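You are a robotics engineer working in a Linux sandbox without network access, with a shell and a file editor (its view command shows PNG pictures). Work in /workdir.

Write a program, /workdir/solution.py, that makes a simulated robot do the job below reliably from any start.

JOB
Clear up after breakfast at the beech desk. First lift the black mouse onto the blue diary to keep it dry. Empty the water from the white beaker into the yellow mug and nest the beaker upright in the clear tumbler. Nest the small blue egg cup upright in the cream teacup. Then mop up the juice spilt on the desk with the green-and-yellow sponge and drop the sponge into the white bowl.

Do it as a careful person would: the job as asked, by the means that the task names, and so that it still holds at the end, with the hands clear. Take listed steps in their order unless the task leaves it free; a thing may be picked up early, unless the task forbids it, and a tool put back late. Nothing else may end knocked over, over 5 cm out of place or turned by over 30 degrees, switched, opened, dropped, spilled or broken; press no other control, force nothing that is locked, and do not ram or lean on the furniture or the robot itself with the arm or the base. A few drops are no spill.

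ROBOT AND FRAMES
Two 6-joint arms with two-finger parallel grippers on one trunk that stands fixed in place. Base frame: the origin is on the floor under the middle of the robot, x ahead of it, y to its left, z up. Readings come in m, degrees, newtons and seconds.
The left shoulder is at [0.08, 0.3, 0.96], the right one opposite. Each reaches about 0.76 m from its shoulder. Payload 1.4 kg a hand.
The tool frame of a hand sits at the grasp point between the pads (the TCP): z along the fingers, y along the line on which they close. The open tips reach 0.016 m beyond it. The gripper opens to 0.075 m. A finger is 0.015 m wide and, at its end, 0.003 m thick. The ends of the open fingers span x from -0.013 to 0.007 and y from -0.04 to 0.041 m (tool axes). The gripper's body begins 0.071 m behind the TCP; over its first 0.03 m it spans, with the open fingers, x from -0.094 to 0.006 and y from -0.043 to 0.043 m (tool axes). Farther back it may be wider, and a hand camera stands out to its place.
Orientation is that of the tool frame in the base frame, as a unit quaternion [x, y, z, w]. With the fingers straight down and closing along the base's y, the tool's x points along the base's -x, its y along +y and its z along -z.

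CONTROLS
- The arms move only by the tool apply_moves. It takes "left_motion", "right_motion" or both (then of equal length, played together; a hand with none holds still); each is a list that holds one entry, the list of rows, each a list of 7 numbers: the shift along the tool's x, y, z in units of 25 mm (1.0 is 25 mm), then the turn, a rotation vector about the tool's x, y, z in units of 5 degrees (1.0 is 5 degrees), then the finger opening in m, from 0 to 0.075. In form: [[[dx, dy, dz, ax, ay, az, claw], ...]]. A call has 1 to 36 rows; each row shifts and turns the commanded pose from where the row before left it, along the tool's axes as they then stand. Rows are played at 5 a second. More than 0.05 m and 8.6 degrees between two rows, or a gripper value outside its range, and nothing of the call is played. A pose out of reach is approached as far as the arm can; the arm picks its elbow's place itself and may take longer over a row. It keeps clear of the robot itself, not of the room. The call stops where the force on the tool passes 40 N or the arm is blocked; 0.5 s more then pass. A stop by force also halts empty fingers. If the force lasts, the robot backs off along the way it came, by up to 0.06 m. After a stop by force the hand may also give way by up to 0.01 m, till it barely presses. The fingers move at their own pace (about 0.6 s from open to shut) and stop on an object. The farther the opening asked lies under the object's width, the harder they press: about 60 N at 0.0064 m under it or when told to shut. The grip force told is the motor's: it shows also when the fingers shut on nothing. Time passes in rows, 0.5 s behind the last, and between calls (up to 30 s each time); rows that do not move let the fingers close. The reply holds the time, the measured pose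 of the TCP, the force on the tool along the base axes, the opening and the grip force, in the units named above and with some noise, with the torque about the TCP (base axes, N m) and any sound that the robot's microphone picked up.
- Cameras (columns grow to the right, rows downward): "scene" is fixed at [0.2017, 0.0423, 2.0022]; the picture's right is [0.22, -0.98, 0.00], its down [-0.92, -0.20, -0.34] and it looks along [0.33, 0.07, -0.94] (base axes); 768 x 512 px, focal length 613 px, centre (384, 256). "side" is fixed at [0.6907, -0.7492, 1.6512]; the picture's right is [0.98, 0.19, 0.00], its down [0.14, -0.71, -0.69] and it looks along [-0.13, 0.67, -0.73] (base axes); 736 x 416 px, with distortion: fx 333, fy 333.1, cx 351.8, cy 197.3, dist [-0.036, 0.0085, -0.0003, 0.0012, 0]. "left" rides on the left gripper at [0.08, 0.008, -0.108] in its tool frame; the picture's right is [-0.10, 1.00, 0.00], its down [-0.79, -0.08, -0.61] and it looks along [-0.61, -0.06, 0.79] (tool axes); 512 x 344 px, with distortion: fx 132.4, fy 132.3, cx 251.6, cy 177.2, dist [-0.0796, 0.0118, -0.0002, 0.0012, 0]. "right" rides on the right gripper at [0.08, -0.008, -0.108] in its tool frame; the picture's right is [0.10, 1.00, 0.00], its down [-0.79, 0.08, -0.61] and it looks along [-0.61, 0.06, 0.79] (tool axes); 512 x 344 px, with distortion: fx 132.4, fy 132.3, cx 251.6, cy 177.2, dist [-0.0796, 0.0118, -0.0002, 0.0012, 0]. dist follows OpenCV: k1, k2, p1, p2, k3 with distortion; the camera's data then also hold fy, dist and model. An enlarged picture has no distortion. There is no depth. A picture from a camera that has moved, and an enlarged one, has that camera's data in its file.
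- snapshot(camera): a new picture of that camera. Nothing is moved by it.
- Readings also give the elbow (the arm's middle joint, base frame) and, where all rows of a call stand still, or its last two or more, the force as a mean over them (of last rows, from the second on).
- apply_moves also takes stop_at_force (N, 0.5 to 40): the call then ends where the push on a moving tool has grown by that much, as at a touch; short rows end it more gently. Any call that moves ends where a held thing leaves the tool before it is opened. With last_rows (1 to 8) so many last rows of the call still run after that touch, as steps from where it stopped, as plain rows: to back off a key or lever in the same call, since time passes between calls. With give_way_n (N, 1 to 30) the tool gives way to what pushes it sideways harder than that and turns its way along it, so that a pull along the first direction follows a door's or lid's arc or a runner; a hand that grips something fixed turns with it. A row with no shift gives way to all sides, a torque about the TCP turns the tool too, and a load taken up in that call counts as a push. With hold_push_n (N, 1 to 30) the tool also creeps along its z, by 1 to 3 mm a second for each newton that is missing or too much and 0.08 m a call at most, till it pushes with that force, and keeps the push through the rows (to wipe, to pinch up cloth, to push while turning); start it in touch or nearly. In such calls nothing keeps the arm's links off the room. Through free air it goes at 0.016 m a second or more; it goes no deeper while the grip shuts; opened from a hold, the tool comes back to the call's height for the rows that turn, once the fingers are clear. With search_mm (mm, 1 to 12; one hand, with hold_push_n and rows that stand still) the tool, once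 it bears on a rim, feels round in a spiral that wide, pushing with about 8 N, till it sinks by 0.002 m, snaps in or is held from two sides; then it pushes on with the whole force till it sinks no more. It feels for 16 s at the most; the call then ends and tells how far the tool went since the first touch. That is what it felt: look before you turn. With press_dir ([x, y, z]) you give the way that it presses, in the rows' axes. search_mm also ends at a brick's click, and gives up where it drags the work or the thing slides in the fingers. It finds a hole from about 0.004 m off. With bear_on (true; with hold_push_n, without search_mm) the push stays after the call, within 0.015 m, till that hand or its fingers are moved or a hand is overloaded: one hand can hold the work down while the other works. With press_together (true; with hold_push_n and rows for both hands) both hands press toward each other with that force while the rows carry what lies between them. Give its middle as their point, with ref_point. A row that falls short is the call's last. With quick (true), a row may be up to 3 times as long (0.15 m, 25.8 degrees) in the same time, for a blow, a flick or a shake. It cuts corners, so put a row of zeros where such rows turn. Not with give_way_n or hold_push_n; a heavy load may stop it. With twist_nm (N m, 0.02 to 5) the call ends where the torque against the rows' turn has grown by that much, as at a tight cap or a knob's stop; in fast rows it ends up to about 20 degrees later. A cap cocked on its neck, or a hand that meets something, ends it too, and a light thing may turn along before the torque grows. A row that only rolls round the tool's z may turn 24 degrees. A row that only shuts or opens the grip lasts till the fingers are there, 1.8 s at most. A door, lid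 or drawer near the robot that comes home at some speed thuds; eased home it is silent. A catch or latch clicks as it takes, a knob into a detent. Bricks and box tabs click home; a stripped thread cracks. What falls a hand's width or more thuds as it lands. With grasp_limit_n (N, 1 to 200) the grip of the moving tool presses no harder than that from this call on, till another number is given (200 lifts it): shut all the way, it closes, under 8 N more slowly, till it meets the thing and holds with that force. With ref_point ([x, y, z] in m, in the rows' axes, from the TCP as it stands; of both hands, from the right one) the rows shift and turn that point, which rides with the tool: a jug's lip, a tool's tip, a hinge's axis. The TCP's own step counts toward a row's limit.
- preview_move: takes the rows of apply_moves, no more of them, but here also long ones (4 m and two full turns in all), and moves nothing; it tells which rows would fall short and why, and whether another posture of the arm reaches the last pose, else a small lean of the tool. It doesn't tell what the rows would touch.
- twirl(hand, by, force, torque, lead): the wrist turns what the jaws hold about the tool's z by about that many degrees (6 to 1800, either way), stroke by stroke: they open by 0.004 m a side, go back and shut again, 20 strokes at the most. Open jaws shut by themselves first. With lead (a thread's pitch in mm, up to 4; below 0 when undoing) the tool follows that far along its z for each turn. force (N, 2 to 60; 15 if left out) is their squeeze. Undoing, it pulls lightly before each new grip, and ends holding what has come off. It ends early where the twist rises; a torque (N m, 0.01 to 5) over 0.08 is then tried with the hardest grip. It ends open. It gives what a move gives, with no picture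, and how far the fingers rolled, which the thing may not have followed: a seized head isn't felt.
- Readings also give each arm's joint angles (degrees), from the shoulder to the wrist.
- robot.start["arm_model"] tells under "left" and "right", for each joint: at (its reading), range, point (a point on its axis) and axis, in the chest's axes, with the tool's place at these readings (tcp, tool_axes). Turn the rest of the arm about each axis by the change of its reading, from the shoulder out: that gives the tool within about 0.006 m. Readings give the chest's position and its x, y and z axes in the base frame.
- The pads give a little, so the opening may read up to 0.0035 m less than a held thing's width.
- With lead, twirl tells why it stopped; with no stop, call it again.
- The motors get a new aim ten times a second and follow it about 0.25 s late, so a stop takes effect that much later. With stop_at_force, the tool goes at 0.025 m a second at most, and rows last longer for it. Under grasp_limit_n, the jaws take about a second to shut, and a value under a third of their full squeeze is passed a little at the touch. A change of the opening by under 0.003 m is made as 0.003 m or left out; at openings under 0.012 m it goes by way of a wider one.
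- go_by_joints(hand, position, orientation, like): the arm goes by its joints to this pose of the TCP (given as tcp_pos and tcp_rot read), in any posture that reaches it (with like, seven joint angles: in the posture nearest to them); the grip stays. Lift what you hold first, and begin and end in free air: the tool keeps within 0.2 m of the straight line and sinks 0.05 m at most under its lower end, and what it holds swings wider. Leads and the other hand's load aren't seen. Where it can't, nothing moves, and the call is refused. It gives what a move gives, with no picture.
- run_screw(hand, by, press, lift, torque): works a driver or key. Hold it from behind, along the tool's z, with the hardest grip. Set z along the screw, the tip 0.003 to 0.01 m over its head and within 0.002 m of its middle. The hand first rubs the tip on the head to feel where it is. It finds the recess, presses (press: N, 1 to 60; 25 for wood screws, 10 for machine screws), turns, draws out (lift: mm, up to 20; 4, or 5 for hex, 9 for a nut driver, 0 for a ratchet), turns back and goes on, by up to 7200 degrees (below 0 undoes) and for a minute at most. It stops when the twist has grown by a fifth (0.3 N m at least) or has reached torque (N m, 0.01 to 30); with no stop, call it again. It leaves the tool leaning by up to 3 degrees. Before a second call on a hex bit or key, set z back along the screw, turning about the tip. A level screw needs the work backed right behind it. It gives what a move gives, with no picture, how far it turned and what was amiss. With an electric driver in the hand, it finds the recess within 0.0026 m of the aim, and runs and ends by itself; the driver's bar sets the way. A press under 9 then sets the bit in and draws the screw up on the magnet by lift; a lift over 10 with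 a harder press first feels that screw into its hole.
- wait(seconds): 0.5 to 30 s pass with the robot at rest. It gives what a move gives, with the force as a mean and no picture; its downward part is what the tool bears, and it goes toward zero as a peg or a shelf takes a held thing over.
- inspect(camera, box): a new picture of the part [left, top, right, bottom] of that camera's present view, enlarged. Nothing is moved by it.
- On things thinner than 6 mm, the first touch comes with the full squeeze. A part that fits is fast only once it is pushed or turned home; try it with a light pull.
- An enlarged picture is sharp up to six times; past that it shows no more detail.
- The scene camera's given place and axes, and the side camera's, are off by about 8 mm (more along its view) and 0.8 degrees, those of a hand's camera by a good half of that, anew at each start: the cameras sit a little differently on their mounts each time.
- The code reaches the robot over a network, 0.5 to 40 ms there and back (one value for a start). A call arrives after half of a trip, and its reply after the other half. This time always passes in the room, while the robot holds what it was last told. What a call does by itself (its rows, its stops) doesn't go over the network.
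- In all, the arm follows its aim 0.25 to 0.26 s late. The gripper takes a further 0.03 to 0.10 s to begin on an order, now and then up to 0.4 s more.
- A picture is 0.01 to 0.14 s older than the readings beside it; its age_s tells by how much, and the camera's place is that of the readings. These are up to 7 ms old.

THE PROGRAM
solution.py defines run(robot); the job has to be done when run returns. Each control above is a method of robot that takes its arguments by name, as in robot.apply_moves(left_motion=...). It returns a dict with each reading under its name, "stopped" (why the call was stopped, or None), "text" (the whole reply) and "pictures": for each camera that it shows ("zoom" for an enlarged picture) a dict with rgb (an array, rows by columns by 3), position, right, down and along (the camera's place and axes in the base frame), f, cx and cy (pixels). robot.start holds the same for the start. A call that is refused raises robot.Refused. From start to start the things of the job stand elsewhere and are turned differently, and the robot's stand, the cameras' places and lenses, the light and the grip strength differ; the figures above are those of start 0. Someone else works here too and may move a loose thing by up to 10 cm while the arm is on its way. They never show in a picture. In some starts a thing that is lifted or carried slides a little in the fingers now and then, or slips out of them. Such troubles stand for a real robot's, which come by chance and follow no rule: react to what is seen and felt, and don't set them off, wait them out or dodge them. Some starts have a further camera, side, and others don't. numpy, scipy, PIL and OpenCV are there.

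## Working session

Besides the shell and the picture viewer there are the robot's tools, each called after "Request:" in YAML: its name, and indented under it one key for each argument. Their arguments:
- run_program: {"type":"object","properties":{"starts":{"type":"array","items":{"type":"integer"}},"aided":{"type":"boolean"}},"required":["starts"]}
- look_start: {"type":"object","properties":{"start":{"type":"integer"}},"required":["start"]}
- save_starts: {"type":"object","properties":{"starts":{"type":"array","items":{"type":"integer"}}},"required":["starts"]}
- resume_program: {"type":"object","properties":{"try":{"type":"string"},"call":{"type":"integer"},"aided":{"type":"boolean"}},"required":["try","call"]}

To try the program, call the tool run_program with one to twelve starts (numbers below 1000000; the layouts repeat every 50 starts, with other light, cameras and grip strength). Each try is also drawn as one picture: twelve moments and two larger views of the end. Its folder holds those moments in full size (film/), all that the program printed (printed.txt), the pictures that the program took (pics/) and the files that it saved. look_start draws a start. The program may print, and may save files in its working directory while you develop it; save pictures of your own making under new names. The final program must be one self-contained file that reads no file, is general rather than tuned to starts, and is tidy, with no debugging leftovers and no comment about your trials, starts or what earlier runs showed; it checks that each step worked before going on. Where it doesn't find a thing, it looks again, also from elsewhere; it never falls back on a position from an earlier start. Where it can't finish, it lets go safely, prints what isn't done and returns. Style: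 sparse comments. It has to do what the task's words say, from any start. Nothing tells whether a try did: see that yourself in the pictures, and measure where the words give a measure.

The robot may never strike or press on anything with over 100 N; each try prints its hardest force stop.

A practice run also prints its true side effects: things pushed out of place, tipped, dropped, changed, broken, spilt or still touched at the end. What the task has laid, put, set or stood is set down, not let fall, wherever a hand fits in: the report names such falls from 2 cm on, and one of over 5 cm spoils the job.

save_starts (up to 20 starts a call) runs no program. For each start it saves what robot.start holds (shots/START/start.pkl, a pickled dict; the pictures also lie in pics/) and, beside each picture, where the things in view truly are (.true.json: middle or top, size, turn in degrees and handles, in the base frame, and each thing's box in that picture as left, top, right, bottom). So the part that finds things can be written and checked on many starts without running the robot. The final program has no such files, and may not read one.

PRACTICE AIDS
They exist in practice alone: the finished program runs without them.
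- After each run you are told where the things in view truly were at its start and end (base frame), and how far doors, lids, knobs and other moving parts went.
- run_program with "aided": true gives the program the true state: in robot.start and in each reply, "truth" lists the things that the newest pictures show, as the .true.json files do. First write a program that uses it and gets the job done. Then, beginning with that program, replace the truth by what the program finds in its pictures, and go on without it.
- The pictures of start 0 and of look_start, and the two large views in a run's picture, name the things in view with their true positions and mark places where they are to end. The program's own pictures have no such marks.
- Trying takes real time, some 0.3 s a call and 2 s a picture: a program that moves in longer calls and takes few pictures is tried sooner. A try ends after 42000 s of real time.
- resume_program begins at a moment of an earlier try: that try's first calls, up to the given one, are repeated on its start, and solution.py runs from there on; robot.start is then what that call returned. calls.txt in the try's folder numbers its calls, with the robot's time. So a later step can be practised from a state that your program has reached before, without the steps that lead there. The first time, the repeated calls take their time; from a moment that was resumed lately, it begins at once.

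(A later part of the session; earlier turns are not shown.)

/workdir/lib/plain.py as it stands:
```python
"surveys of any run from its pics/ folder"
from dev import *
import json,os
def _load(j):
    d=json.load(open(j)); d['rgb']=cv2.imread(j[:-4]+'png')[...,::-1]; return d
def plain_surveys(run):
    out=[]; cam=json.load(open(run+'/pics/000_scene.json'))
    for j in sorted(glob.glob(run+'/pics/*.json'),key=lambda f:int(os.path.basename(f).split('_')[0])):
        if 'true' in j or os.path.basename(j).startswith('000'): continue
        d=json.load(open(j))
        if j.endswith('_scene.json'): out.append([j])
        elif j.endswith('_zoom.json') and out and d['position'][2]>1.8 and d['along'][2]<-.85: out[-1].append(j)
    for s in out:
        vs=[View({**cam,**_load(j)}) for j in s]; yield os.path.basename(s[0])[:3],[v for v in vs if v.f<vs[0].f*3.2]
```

Request:
run_program:
  starts: [3028,3038,3094,3085,3030,3090,3099,3045]

```text
start 3028: the program ran to its end; ended at 262 s after 191 calls; force stops 0; side effects: none; picture: runs/041_start3028/film.png
truly, at the start (base frame, m): computer mouse middle [0.632, -0.322, 0.81], turned -104.0 degrees; diary middle [0.525, -0.437, 0.8], turned 2.0 degrees; tape water cup middle [0.668, 0.14, 0.835], turned -96.0 degrees; mug middle [0.519, 0.022, 0.837], turned -28.0 degrees; tumbler middle [0.506, 0.198, 0.836], turned -143.0 degrees; egg cup middle [0.489, -0.288, 0.821], turned 162.0 degrees; teacup middle [0.622, -0.178, 0.821], turned -3.0 degrees; sponge middle [0.677, 0.283, 0.806]; cereal bowl middle [0.621, 0.506, 0.824], turned 178.0 degrees; audio lead middle [0.726, -0.351, 0.792]; keyboard minus key middle [0.751, -0.183, 0.82], slid to -0.0 (shut 0.0, open 0.002); keyboard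 plus key middle [0.751, -0.143, 0.82], slid to -0.0 (shut 0.0, open 0.002); keyboard key y middle [0.768, 0.166, 0.817], slid to -0.0 (shut 0.0, open 0.002); keyboard right key middle [0.779, -0.183, 0.82], slid to -0.0 (shut 0.0, open 0.002); keyboard key x middle [0.768, 0.146, 0.817], slid to -0.0 (shut 0.0, open 0.002); keyboard space key middle [0.743, 0.082, 0.818], slid to -0.0 (shut 0.0, open 0.002)
truly, at the end (base frame, m): computer mouse middle [0.535, -0.437, 0.83], turned -85.0 degrees; diary middle [0.525, -0.437, 0.8], turned 4.0 degrees; tape water cup middle [0.508, 0.195, 0.847], turned -117.0 degrees; mug middle [0.519, 0.022, 0.837], turned -28.0 degrees; tumbler middle [0.506, 0.198, 0.836], turned -143.0 degrees; egg cup middle [0.61, -0.176, 0.828], turned 173.0 degrees; teacup middle [0.622, -0.178, 0.821], turned -4.0 degrees; sponge middle [0.623, 0.506, 0.83]; cereal bowl middle [0.621, 0.506, 0.824], turned 178.0 degrees
truly, parts that move: keyboard minus key slides from 0 (shut) to 2 (open) mm: -0 at the start, -0 to -0 on the way, -0 at the end; keyboard plus key slides from 0 (shut) to 2 (open) mm: -0 at the start, -0 to -0 on the way, -0 at the end; keyboard key y slides from 0 (shut) to 2 (open) mm: -0 at the start, -0 to -0 on the way, -0 at the end; keyboard right key slides from 0 (shut) to 2 (open) mm: -0 at the start, -0 to -0 on the way, -0 at the end; keyboard key x slides from 0 (shut) to 2 (open) mm: -0 at the start, -0 to -0 on the way, -0 at the end; keyboard space key slides from 0 (shut) to 2 (open) mm: -0 at the start, -0 to -0 on the way, -0 at the end; keyboard left key slides from 0 (shut) to 2 (open) mm: -0 at the start, -0 to -0 on the way, -0 at the end; keyboard down key slides from 0 (shut) to 2 (open) mm: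 -0 at the start, -0 to -0 on the way, -0 at the end
All done.

start 3038: the program ran to its end; ended at 254 s after 195 calls; force stops 0; side effects: none; picture: runs/041_start3038/film.png
truly, at the start (base frame, m): computer mouse middle [0.528, -0.287, 0.81], turned -122.0 degrees; diary middle [0.525, -0.437, 0.8], turned 2.0 degrees; tape water cup middle [0.618, 0.102, 0.835], turned -89.0 degrees; mug middle [0.523, 0.013, 0.837], turned 101.0 degrees; tumbler middle [0.508, 0.173, 0.836], turned 46.0 degrees; egg cup middle [0.487, -0.138, 0.821], turned -80.0 degrees; teacup middle [0.656, -0.152, 0.821], turned 88.0 degrees; sponge middle [0.659, 0.372, 0.806]; cereal bowl middle [0.619, 0.579, 0.824], turned -160.0 degrees; audio lead middle [0.726, -0.351, 0.792]; keyboard minus key middle [0.751, -0.183, 0.82], slid to -0.0 (shut 0.0, open 0.002); keyboard plus key middle [0.751, -0.143, 0.82], slid to -0.0 (shut 0.0, open 0.002); keyboard key y middle [0.768, 0.166, 0.817], slid to -0.0 (shut 0.0, open 0.002); keyboard right key middle [0.779, -0.183, 0.82], slid to -0.0 (shut 0.0, open 0.002); keyboard key x middle [0.768, 0.146, 0.817], slid to -0.0 (shut 0.0, open 0.002); keyboard space key middle [0.743, 0.082, 0.818], slid to -0.0 (shut 0.0, open 0.002)
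truly, at the end (base frame, m): computer mouse middle [0.535, -0.437, 0.83], turned -90.0 degrees; diary middle [0.525, -0.437, 0.8], turned 4.0 degrees; tape water cup middle [0.51, 0.172, 0.847], turned -103.0 degrees; mug middle [0.523, 0.013, 0.837], turned 101.0 degrees; tumbler middle [0.508, 0.173, 0.836], turned 46.0 degrees; egg cup middle [0.657, -0.163, 0.828], turned -91.0 degrees; teacup middle [0.657, -0.152, 0.821], turned 88.0 degrees; sponge middle [0.62, 0.581, 0.83]; cereal bowl middle [0.619, 0.579, 0.824], turned -160.0 degrees
truly, parts that move: keyboard minus key slides from 0 (shut) to 2 (open) mm: -0 at the start, -0 to -0 on the way, -0 at the end; keyboard plus key slides from 0 (shut) to 2 (open) mm: -0 at the start, -0 to -0 on the way, -0 at the end; keyboard key y slides from 0 (shut) to 2 (open) mm: -0 at the start, -0 to -0 on the way, -0 at the end; keyboard right key slides from 0 (shut) to 2 (open) mm: -0 at the start, -0 to -0 on the way, -0 at the end; keyboard key x slides from 0 (shut) to 2 (open) mm: -0 at the start, -0 to -0 on the way, -0 at the end; keyboard space key slides from 0 (shut) to 2 (open) mm: -0 at the start, -0 to -0 on the way, -0 at the end; keyboard left key slides from 0 (shut) to 2 (open) mm: -0 at the start, -0 to -0 on the way, -0 at the end; keyboard down key slides from 0 (shut) to 2 (open) mm: -0 at the start, -0 to -0 on the way, -0 at the end
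All done.

start 3094: the program ran to its end; ended at 295 s after 202 calls; force stops 0; side effects: none; picture: runs/041_start3094/film.png
truly, at the start (base frame, m): computer mouse middle [0.662, -0.225, 0.81], turned -173.0 degrees; diary middle [0.525, -0.387, 0.8], turned 2.0 degrees; tape water cup middle [0.658, 0.156, 0.835], turned 65.0 degrees; mug middle [0.624, 0.017, 0.837], turned 23.0 degrees; tumbler middle [0.68, 0.322, 0.836], turned 67.0 degrees; egg cup middle [0.501, -0.235, 0.821], turned 32.0 degrees; teacup middle [0.531, -0.124, 0.821], turned 85.0 degrees; sponge middle [0.651, 0.457, 0.806]; cereal bowl middle [0.575, 0.646, 0.824], turned 84.0 degrees; audio lead middle [0.726, -0.301, 0.792]; keyboard key y middle [0.768, 0.216, 0.817], slid to -0.0 (shut 0.0, open 0.002); keyboard space key middle [0.743, 0.132, 0.818], slid to -0.0 (shut 0.0, open 0.002); keyboard key x middle [0.768, 0.196, 0.817], slid to -0.0 (shut 0.0, open 0.002); keyboard key c middle [0.768, 0.177, 0.818], slid to -0.0 (shut 0.0, open 0.002); keyboard minus key middle [0.751, -0.133, 0.82], slid to -0.0 (shut 0.0, open 0.002); keyboard key v middle [0.768, 0.157, 0.818], slid to -0.0 (shut 0.0, open 0.002)
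truly, at the end (base frame, m): computer mouse middle [0.538, -0.388, 0.83], turned 95.0 degrees; diary middle [0.525, -0.387, 0.8], turned 6.0 degrees; tape water cup middle [0.682, 0.322, 0.847], turned 80.0 degrees; mug middle [0.624, 0.017, 0.837], turned 23.0 degrees; tumbler middle [0.68, 0.322, 0.836], turned 67.0 degrees; egg cup middle [0.53, -0.136, 0.828], turned 45.0 degrees; teacup middle [0.531, -0.124, 0.821], turned 85.0 degrees; sponge middle [0.576, 0.647, 0.83]; cereal bowl middle [0.575, 0.646, 0.824], turned 84.0 degrees
truly, parts that move: keyboard key y slides from 0 (shut) to 2 (open) mm: -0 at the start, -0 to -0 on the way, -0 at the end; keyboard space key slides from 0 (shut) to 2 (open) mm: -0 at the start, -0 to -0 on the way, -0 at the end; keyboard key x slides from 0 (shut) to 2 (open) mm: -0 at the start, -0 to -0 on the way, -0 at the end; keyboard key c slides from 0 (shut) to 2 (open) mm: -0 at the start, -0 to -0 on the way, -0 at the end; keyboard minus key slides from 0 (shut) to 2 (open) mm: -0 at the start, -0 to -0 on the way, -0 at the end; keyboard key v slides from 0 (shut) to 2 (open) mm: -0 at the start, -0 to -0 on the way, -0 at the end; keyboard plus key slides from 0 (shut) to 2 (open) mm: -0 at the start, -0 to -0 on the way, -0 at the end; keyboard right key slides from 0 (shut) to 2 (open) mm: -0 at the start, -0 to -0 on the way, -0 at the end
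All done.

start 3085: the program ran to its end; ended at 270 s after 217 calls; force stops 0; side effects: none; picture: runs/041_start3085/film.png
truly, at the start (base frame, m): computer mouse middle [0.644, -0.241, 0.81], turned 11.0 degrees; diary middle [0.525, -0.387, 0.8], turned 2.0 degrees; tape water cup middle [0.596, 0.051, 0.835], turned 102.0 degrees; mug middle [0.5, 0.057, 0.837], turned 84.0 degrees; tumbler middle [0.625, 0.188, 0.836], turned 6.0 degrees; egg cup middle [0.492, -0.111, 0.821], turned 107.0 degrees; teacup middle [0.616, -0.095, 0.821], turned 143.0 degrees; sponge middle [0.648, 0.444, 0.806]; cereal bowl middle [0.64, 0.603, 0.824], turned 178.0 degrees; audio lead middle [0.726, -0.301, 0.792]; keyboard key y middle [0.768, 0.216, 0.817], slid to -0.0 (shut 0.0, open 0.002); keyboard space key middle [0.743, 0.132, 0.818], slid to -0.0 (shut 0.0, open 0.002); keyboard key x middle [0.768, 0.196, 0.817], slid to -0.0 (shut 0.0, open 0.002); keyboard minus key middle [0.751, -0.133, 0.82], slid to -0.0 (shut 0.0, open 0.002); keyboard key c middle [0.768, 0.177, 0.818], slid to -0.0 (shut 0.0, open 0.002); keyboard key v middle [0.768, 0.157, 0.818], slid to -0.0 (shut 0.0, open 0.002)
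truly, at the end (base frame, m): computer mouse middle [0.535, -0.388, 0.83], turned -84.0 degrees; diary middle [0.525, -0.387, 0.8], turned 5.0 degrees; tape water cup middle [0.628, 0.19, 0.847], turned 127.0 degrees; mug middle [0.5, 0.057, 0.837], turned 84.0 degrees; tumbler middle [0.625, 0.188, 0.836], turned 6.0 degrees; egg cup middle [0.626, -0.102, 0.828], turned 109.0 degrees; teacup middle [0.617, -0.095, 0.821], turned 143.0 degrees; sponge middle [0.641, 0.603, 0.83]; cereal bowl middle [0.64, 0.603, 0.824], turned 178.0 degrees
truly, parts that move: keyboard key y slides from 0 (shut) to 2 (open) mm: -0 at the start, -0 to -0 on the way, -0 at the end; keyboard space key slides from 0 (shut) to 2 (open) mm: -0 at the start, -0 to -0 on the way, -0 at the end; keyboard key x slides from 0 (shut) to 2 (open) mm: -0 at the start, -0 to -0 on the way, -0 at the end; keyboard minus key slides from 0 (shut) to 2 (open) mm: -0 at the start, -0 to -0 on the way, -0 at the end; keyboard key c slides from 0 (shut) to 2 (open) mm: -0 at the start, -0 to -0 on the way, -0 at the end; keyboard key v slides from 0 (shut) to 2 (open) mm: -0 at the start, -0 to -0 on the way, -0 at the end; keyboard plus key slides from 0 (shut) to 2 (open) mm: -0 at the start, -0 to -0 on the way, -0 at the end; keyboard right key slides from 0 (shut) to 2 (open) mm: -0 at the start, -0 to -0 on the way, -0 at the end
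All done.

start 3030: the program ran to its end; ended at 285 s after 210 calls; force stops 0; side effects: none; picture: runs/041_start3030/film.png
truly, at the start (base frame, m): computer mouse middle [0.644, -0.289, 0.81], turned 16.0 degrees; diary middle [0.525, -0.437, 0.8], turned 2.0 degrees; tape water cup middle [0.664, -0.021, 0.835], turned -160.0 degrees; mug middle [0.519, 0.071, 0.837], turned -42.0 degrees; tumbler middle [0.496, 0.199, 0.836], turned 12.0 degrees; egg cup middle [0.487, -0.275, 0.821], turned 16.0 degrees; teacup middle [0.51, -0.13, 0.821], turned -21.0 degrees; sponge middle [0.684, 0.281, 0.806]; cereal bowl middle [0.567, 0.511, 0.824], turned -30.0 degrees; audio lead middle [0.726, -0.351, 0.792]; keyboard minus key middle [0.751, -0.183, 0.82], slid to -0.0 (shut 0.0, open 0.002); keyboard plus key middle [0.751, -0.143, 0.82], slid to -0.0 (shut 0.0, open 0.002); keyboard key y middle [0.768, 0.166, 0.817], slid to -0.0 (shut 0.0, open 0.002); keyboard right key middle [0.779, -0.183, 0.82], slid to -0.0 (shut 0.0, open 0.002); keyboard key x middle [0.768, 0.146, 0.817], slid to -0.0 (shut 0.0, open 0.002); keyboard space key middle [0.743, 0.082, 0.818], slid to -0.0 (shut 0.0, open 0.002)
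truly, at the end (base frame, m): computer mouse middle [0.537, -0.438, 0.83], turned 89.0 degrees; diary middle [0.525, -0.437, 0.8], turned 6.0 degrees; tape water cup middle [0.497, 0.201, 0.847], turned -117.0 degrees; mug middle [0.519, 0.071, 0.837], turned -42.0 degrees; tumbler middle [0.496, 0.199, 0.836], turned 12.0 degrees; egg cup middle [0.499, -0.125, 0.828], turned 36.0 degrees; teacup middle [0.51, -0.13, 0.821], turned -21.0 degrees; sponge middle [0.568, 0.51, 0.83]; cereal bowl middle [0.567, 0.511, 0.824], turned -30.0 degrees
truly, parts that move: keyboard minus key slides from 0 (shut) to 2 (open) mm: -0 at the start, -0 to -0 on the way, -0 at the end; keyboard plus key slides from 0 (shut) to 2 (open) mm: -0 at the start, -0 to -0 on the way, -0 at the end; keyboard key y slides from 0 (shut) to 2 (open) mm: -0 at the start, -0 to -0 on the way, -0 at the end; keyboard right key slides from 0 (shut) to 2 (open) mm: -0 at the start, -0 to -0 on the way, -0 at the end; keyboard key x slides from 0 (shut) to 2 (open) mm: -0 at the start, -0 to -0 on the way, -0 at the end; keyboard space key slides from 0 (shut) to 2 (open) mm: -0 at the start, -0 to -0 on the way, -0 at the end; keyboard left key slides from 0 (shut) to 2 (open) mm: -0 at the start, -0 to -0 on the way, -0 at the end; keyboard down key slides from 0 (shut) to 2 (open) mm: -0 at the start, -0 to -0 on the way, -0 at the end
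All done.

start 3090: the program ran to its end; ended at 258 s after 199 calls; force stops 0; side effects: none; picture: runs/041_start3090/film.png
truly, at the start (base frame, m): computer mouse middle [0.639, -0.35, 0.81], turned 86.0 degrees; diary middle [0.525, -0.487, 0.8], turned 2.0 degrees; tape water cup middle [0.622, 0.067, 0.835], turned 19.0 degrees; mug middle [0.6, -0.082, 0.837], turned -111.0 degrees; tumbler middle [0.62, 0.163, 0.836], turned -93.0 degrees; egg cup middle [0.487, -0.338, 0.821], turned -106.0 degrees; teacup middle [0.628, -0.234, 0.821], turned 74.0 degrees; sponge middle [0.656, 0.291, 0.806]; cereal bowl middle [0.582, 0.498, 0.824], turned 38.0 degrees; audio lead middle [0.726, -0.401, 0.792]; keyboard minus key middle [0.751, -0.233, 0.82], slid to -0.0 (shut 0.0, open 0.002); keyboard plus key middle [0.751, -0.193, 0.82], slid to -0.0 (shut 0.0, open 0.002); keyboard right key middle [0.779, -0.233, 0.82], slid to -0.0 (shut 0.0, open 0.002); keyboard left key middle [0.779, -0.193, 0.82], slid to -0.0 (shut 0.0, open 0.002); memory stick dock middle [0.76, 0.48, 0.802], turned -90.0 degrees; keyboard key y middle [0.768, 0.116, 0.817], slid to -0.0 (shut 0.0, open 0.002)
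truly, at the end (base frame, m): computer mouse middle [0.531, -0.488, 0.83], turned 89.0 degrees; diary middle [0.525, -0.487, 0.8], turned 6.0 degrees; tape water cup middle [0.623, 0.161, 0.847], turned 10.0 degrees; mug middle [0.6, -0.082, 0.837], turned -111.0 degrees; tumbler middle [0.62, 0.163, 0.836], turned -93.0 degrees; egg cup middle [0.625, -0.246, 0.828], turned -99.0 degrees; teacup middle [0.629, -0.234, 0.821], turned 74.0 degrees; sponge middle [0.585, 0.499, 0.83]; cereal bowl middle [0.582, 0.498, 0.824], turned 38.0 degrees
truly, parts that move: keyboard minus key slides from 0 (shut) to 2 (open) mm: -0 at the start, -0 to -0 on the way, -0 at the end; keyboard plus key slides from 0 (shut) to 2 (open) mm: -0 at the start, -0 to -0 on the way, -0 at the end; keyboard right key slides from 0 (shut) to 2 (open) mm: -0 at the start, -0 to -0 on the way, -0 at the end; keyboard left key slides from 0 (shut) to 2 (open) mm: -0 at the start, -0 to -0 on the way, -0 at the end; keyboard key y slides from 0 (shut) to 2 (open) mm: -0 at the start, -0 to -0 on the way, -0 at the end; keyboard down key slides from 0 (shut) to 2 (open) mm: -0 at the start, -0 to -0 on the way, -0 at the end; keyboard up key slides from 0 (shut) to 2 (open) mm: -0 at the start, -0 to -0 on the way, -0 at the end; keyboard key x slides from 0 (shut) to 2 (open) mm: -0 at the start, -0 to -0 on the way, -0 at the end
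All done.

start 3099: the program ran to its end; ended at 281 s after 210 calls; force stops 0; side effects: none; picture: runs/041_start3099/film.png
truly, at the start (base frame, m): computer mouse middle [0.688, -0.282, 0.81], turned -71.0 degrees; diary middle [0.575, -0.437, 0.8], turned 2.0 degrees; tape water cup middle [0.595, 0.11, 0.835], turned 0.0 degrees; mug middle [0.65, -0.047, 0.837], turned -171.0 degrees; tumbler middle [0.605, 0.207, 0.836], turned -83.0 degrees; egg cup middle [0.541, -0.284, 0.821], turned 43.0 degrees; teacup middle [0.59, -0.162, 0.821], turned -90.0 degrees; sponge middle [0.756, 0.392, 0.806]; cereal bowl middle [0.573, 0.587, 0.824], turned 89.0 degrees; audio lead middle [0.776, -0.351, 0.792]; keyboard minus key middle [0.801, -0.183, 0.82], slid to -0.0 (shut 0.0, open 0.002); keyboard plus key middle [0.801, -0.143, 0.82], slid to -0.0 (shut 0.0, open 0.002); keyboard key y middle [0.818, 0.166, 0.817], slid to -0.0 (shut 0.0, open 0.002)
truly, at the end (base frame, m): computer mouse middle [0.581, -0.438, 0.83], turned -88.0 degrees; diary middle [0.575, -0.437, 0.8], turned 6.0 degrees; tape water cup middle [0.606, 0.209, 0.847], turned -4.0 degrees; mug middle [0.65, -0.047, 0.837], turned -171.0 degrees; tumbler middle [0.605, 0.207, 0.836], turned -83.0 degrees; egg cup middle [0.59, -0.15, 0.828], turned 61.0 degrees; teacup middle [0.59, -0.162, 0.821], turned -90.0 degrees; sponge middle [0.575, 0.588, 0.831]; cereal bowl middle [0.573, 0.587, 0.824], turned 89.0 degrees
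truly, parts that move: keyboard minus key slides from 0 (shut) to 2 (open) mm: -0 at the start, -0 to -0 on the way, -0 at the end; keyboard plus key slides from 0 (shut) to 2 (open) mm: -0 at the start, -0 to -0 on the way, -0 at the end; keyboard key y slides from 0 (shut) to 2 (open) mm: -0 at the start, -0 to -0 on the way, -0 at the end; keyboard key x slides from 0 (shut) to 2 (open) mm: -0 at the start, -0 to -0 on the way, -0 at the end; keyboard key c slides from 0 (shut) to 2 (open) mm: -0 at the start, -0 to -0 on the way, -0 at the end; keyboard space key slides from 0 (shut) to 2 (open) mm: -0 at the start, -0 to -0 on the way, -0 at the end; keyboard key a slides from 0 (shut) to 2 (open) mm: -0 at the start, -0 to -0 on the way, -0 at the end; keyboard key s slides from 0 (shut) to 2 (open) mm: -0 at the start, -0 to -0 on the way, -0 at the end
All done.

start 3045: the program ran to its end; ended at 258 s after 195 calls; force stops 0; side effects: none; picture: runs/041_start3045/film.png
truly, at the start (base frame, m): computer mouse middle [0.64, -0.352, 0.81], turned -88.0 degrees; diary middle [0.525, -0.487, 0.8], turned 2.0 degrees; tape water cup middle [0.66, 0.056, 0.835], turned 66.0 degrees; mug middle [0.613, -0.077, 0.837], turned 83.0 degrees; tumbler middle [0.528, 0.097, 0.836], turned 167.0 degrees; egg cup middle [0.51, -0.385, 0.821], turned 166.0 degrees; teacup middle [0.635, -0.223, 0.821], turned 167.0 degrees; sponge middle [0.671, 0.285, 0.806]; cereal bowl middle [0.569, 0.519, 0.824], turned 164.0 degrees; audio lead middle [0.726, -0.401, 0.792]; keyboard minus key middle [0.751, -0.233, 0.82], slid to -0.0 (shut 0.0, open 0.002); keyboard plus key middle [0.751, -0.193, 0.82], slid to -0.0 (shut 0.0, open 0.002);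 keyboard right key middle [0.779, -0.233, 0.82], slid to -0.0 (shut 0.0, open 0.002); keyboard left key middle [0.779, -0.193, 0.82], slid to -0.0 (shut 0.0, open 0.002); memory stick dock middle [0.76, 0.48, 0.802], turned -90.0 degrees; keyboard down key middle [0.807, -0.233, 0.82], slid to -0.0 (shut 0.0, open 0.002)
truly, at the end (base frame, m): computer mouse middle [0.533, -0.488, 0.83], turned -80.0 degrees; diary middle [0.525, -0.487, 0.8], turned 5.0 degrees; tape water cup middle [0.529, 0.099, 0.847], turned 67.0 degrees; mug middle [0.613, -0.077, 0.837], turned 83.0 degrees; tumbler middle [0.528, 0.097, 0.836], turned 167.0 degrees; egg cup middle [0.647, -0.225, 0.828], turned -177.0 degrees; teacup middle [0.635, -0.223, 0.821], turned 167.0 degrees; sponge middle [0.569, 0.52, 0.83]; cereal bowl middle [0.569, 0.519, 0.824], turned 164.0 degrees
truly, parts that move: keyboard minus key slides from 0 (shut) to 2 (open) mm: -0 at the start, -0 to -0 on the way, -0 at the end; keyboard plus key slides from 0 (shut) to 2 (open) mm: -0 at the start, -0 to -0 on the way, -0 at the end; keyboard right key slides from 0 (shut) to 2 (open) mm: -0 at the start, -0 to -0 on the way, -0 at the end; keyboard left key slides from 0 (shut) to 2 (open) mm: -0 at the start, -0 to -0 on the way, -0 at the end; keyboard down key slides from 0 (shut) to 2 (open) mm: -0 at the start, -0 to -0 on the way, -0 at the end; keyboard up key slides from 0 (shut) to 2 (open) mm: -0 at the start, -0 to -0 on the way, -0 at the end; keyboard key y slides from 0 (shut) to 2 (open) mm: -0 at the start, -0 to -0 on the way, -0 at the end; keyboard key x slides from 0 (shut) to 2 (open) mm: -0 at the start, -0 to -0 on the way, -0 at the end
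All done.
```

View /workdir/view/a.png

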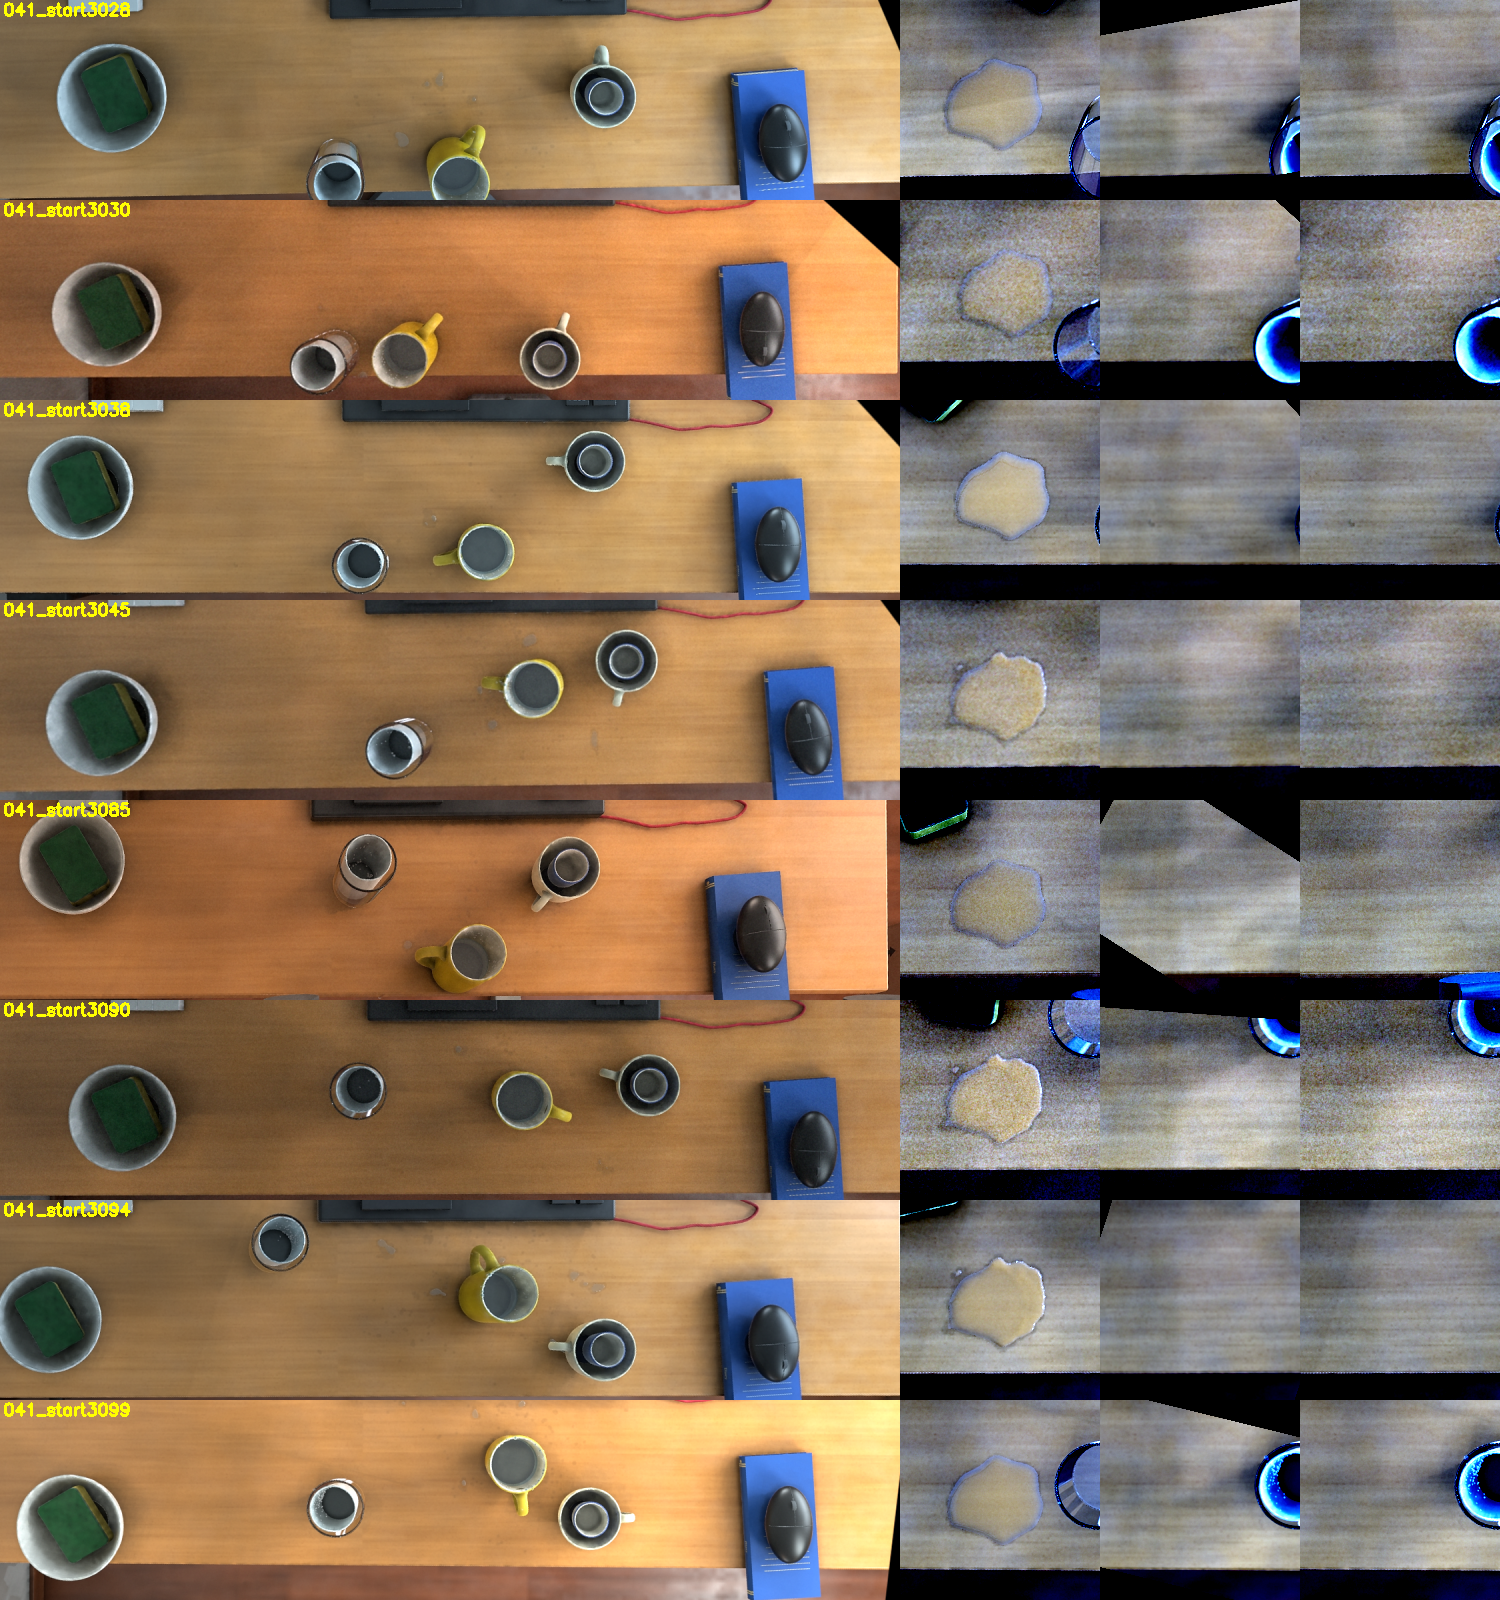

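```bash
cd /workdir && export OMP_NUM_THREADS=1; python3 tools/splashstat.py runs/041_* 2>&1 | tail -12; for r in runs/041_*; do echo $r; cat $r/printed.txt | head -5; done
```

```text
041_3028 t l? 8.0 mug [0.508 0.032]
041_3030 t l? 0.3 mug [0.53  0.089]
041_3038 t l? 1.1 mug [ 0.527 -0.014]
041_3045 t l? 8.1 mug [ 0.623 -0.097]
041_3085 t l? 7.4 mug [0.498 0.028]
041_3090 t l? 1.5 mug [ 0.606 -0.066]
041_3094 t l? 8.0 mug [ 0.605 -0.014]
041_3099 t l? 3.7 mug [ 0.66  -0.055]
runs/041_start3028
All done.
runs/041_start3030
All done.
runs/041_start3038
All done.
runs/041_start3045
All done.
runs/041_start3085
All done.
runs/041_start3090
All done.
runs/041_start3094
All done.
runs/041_start3099
All done.
```

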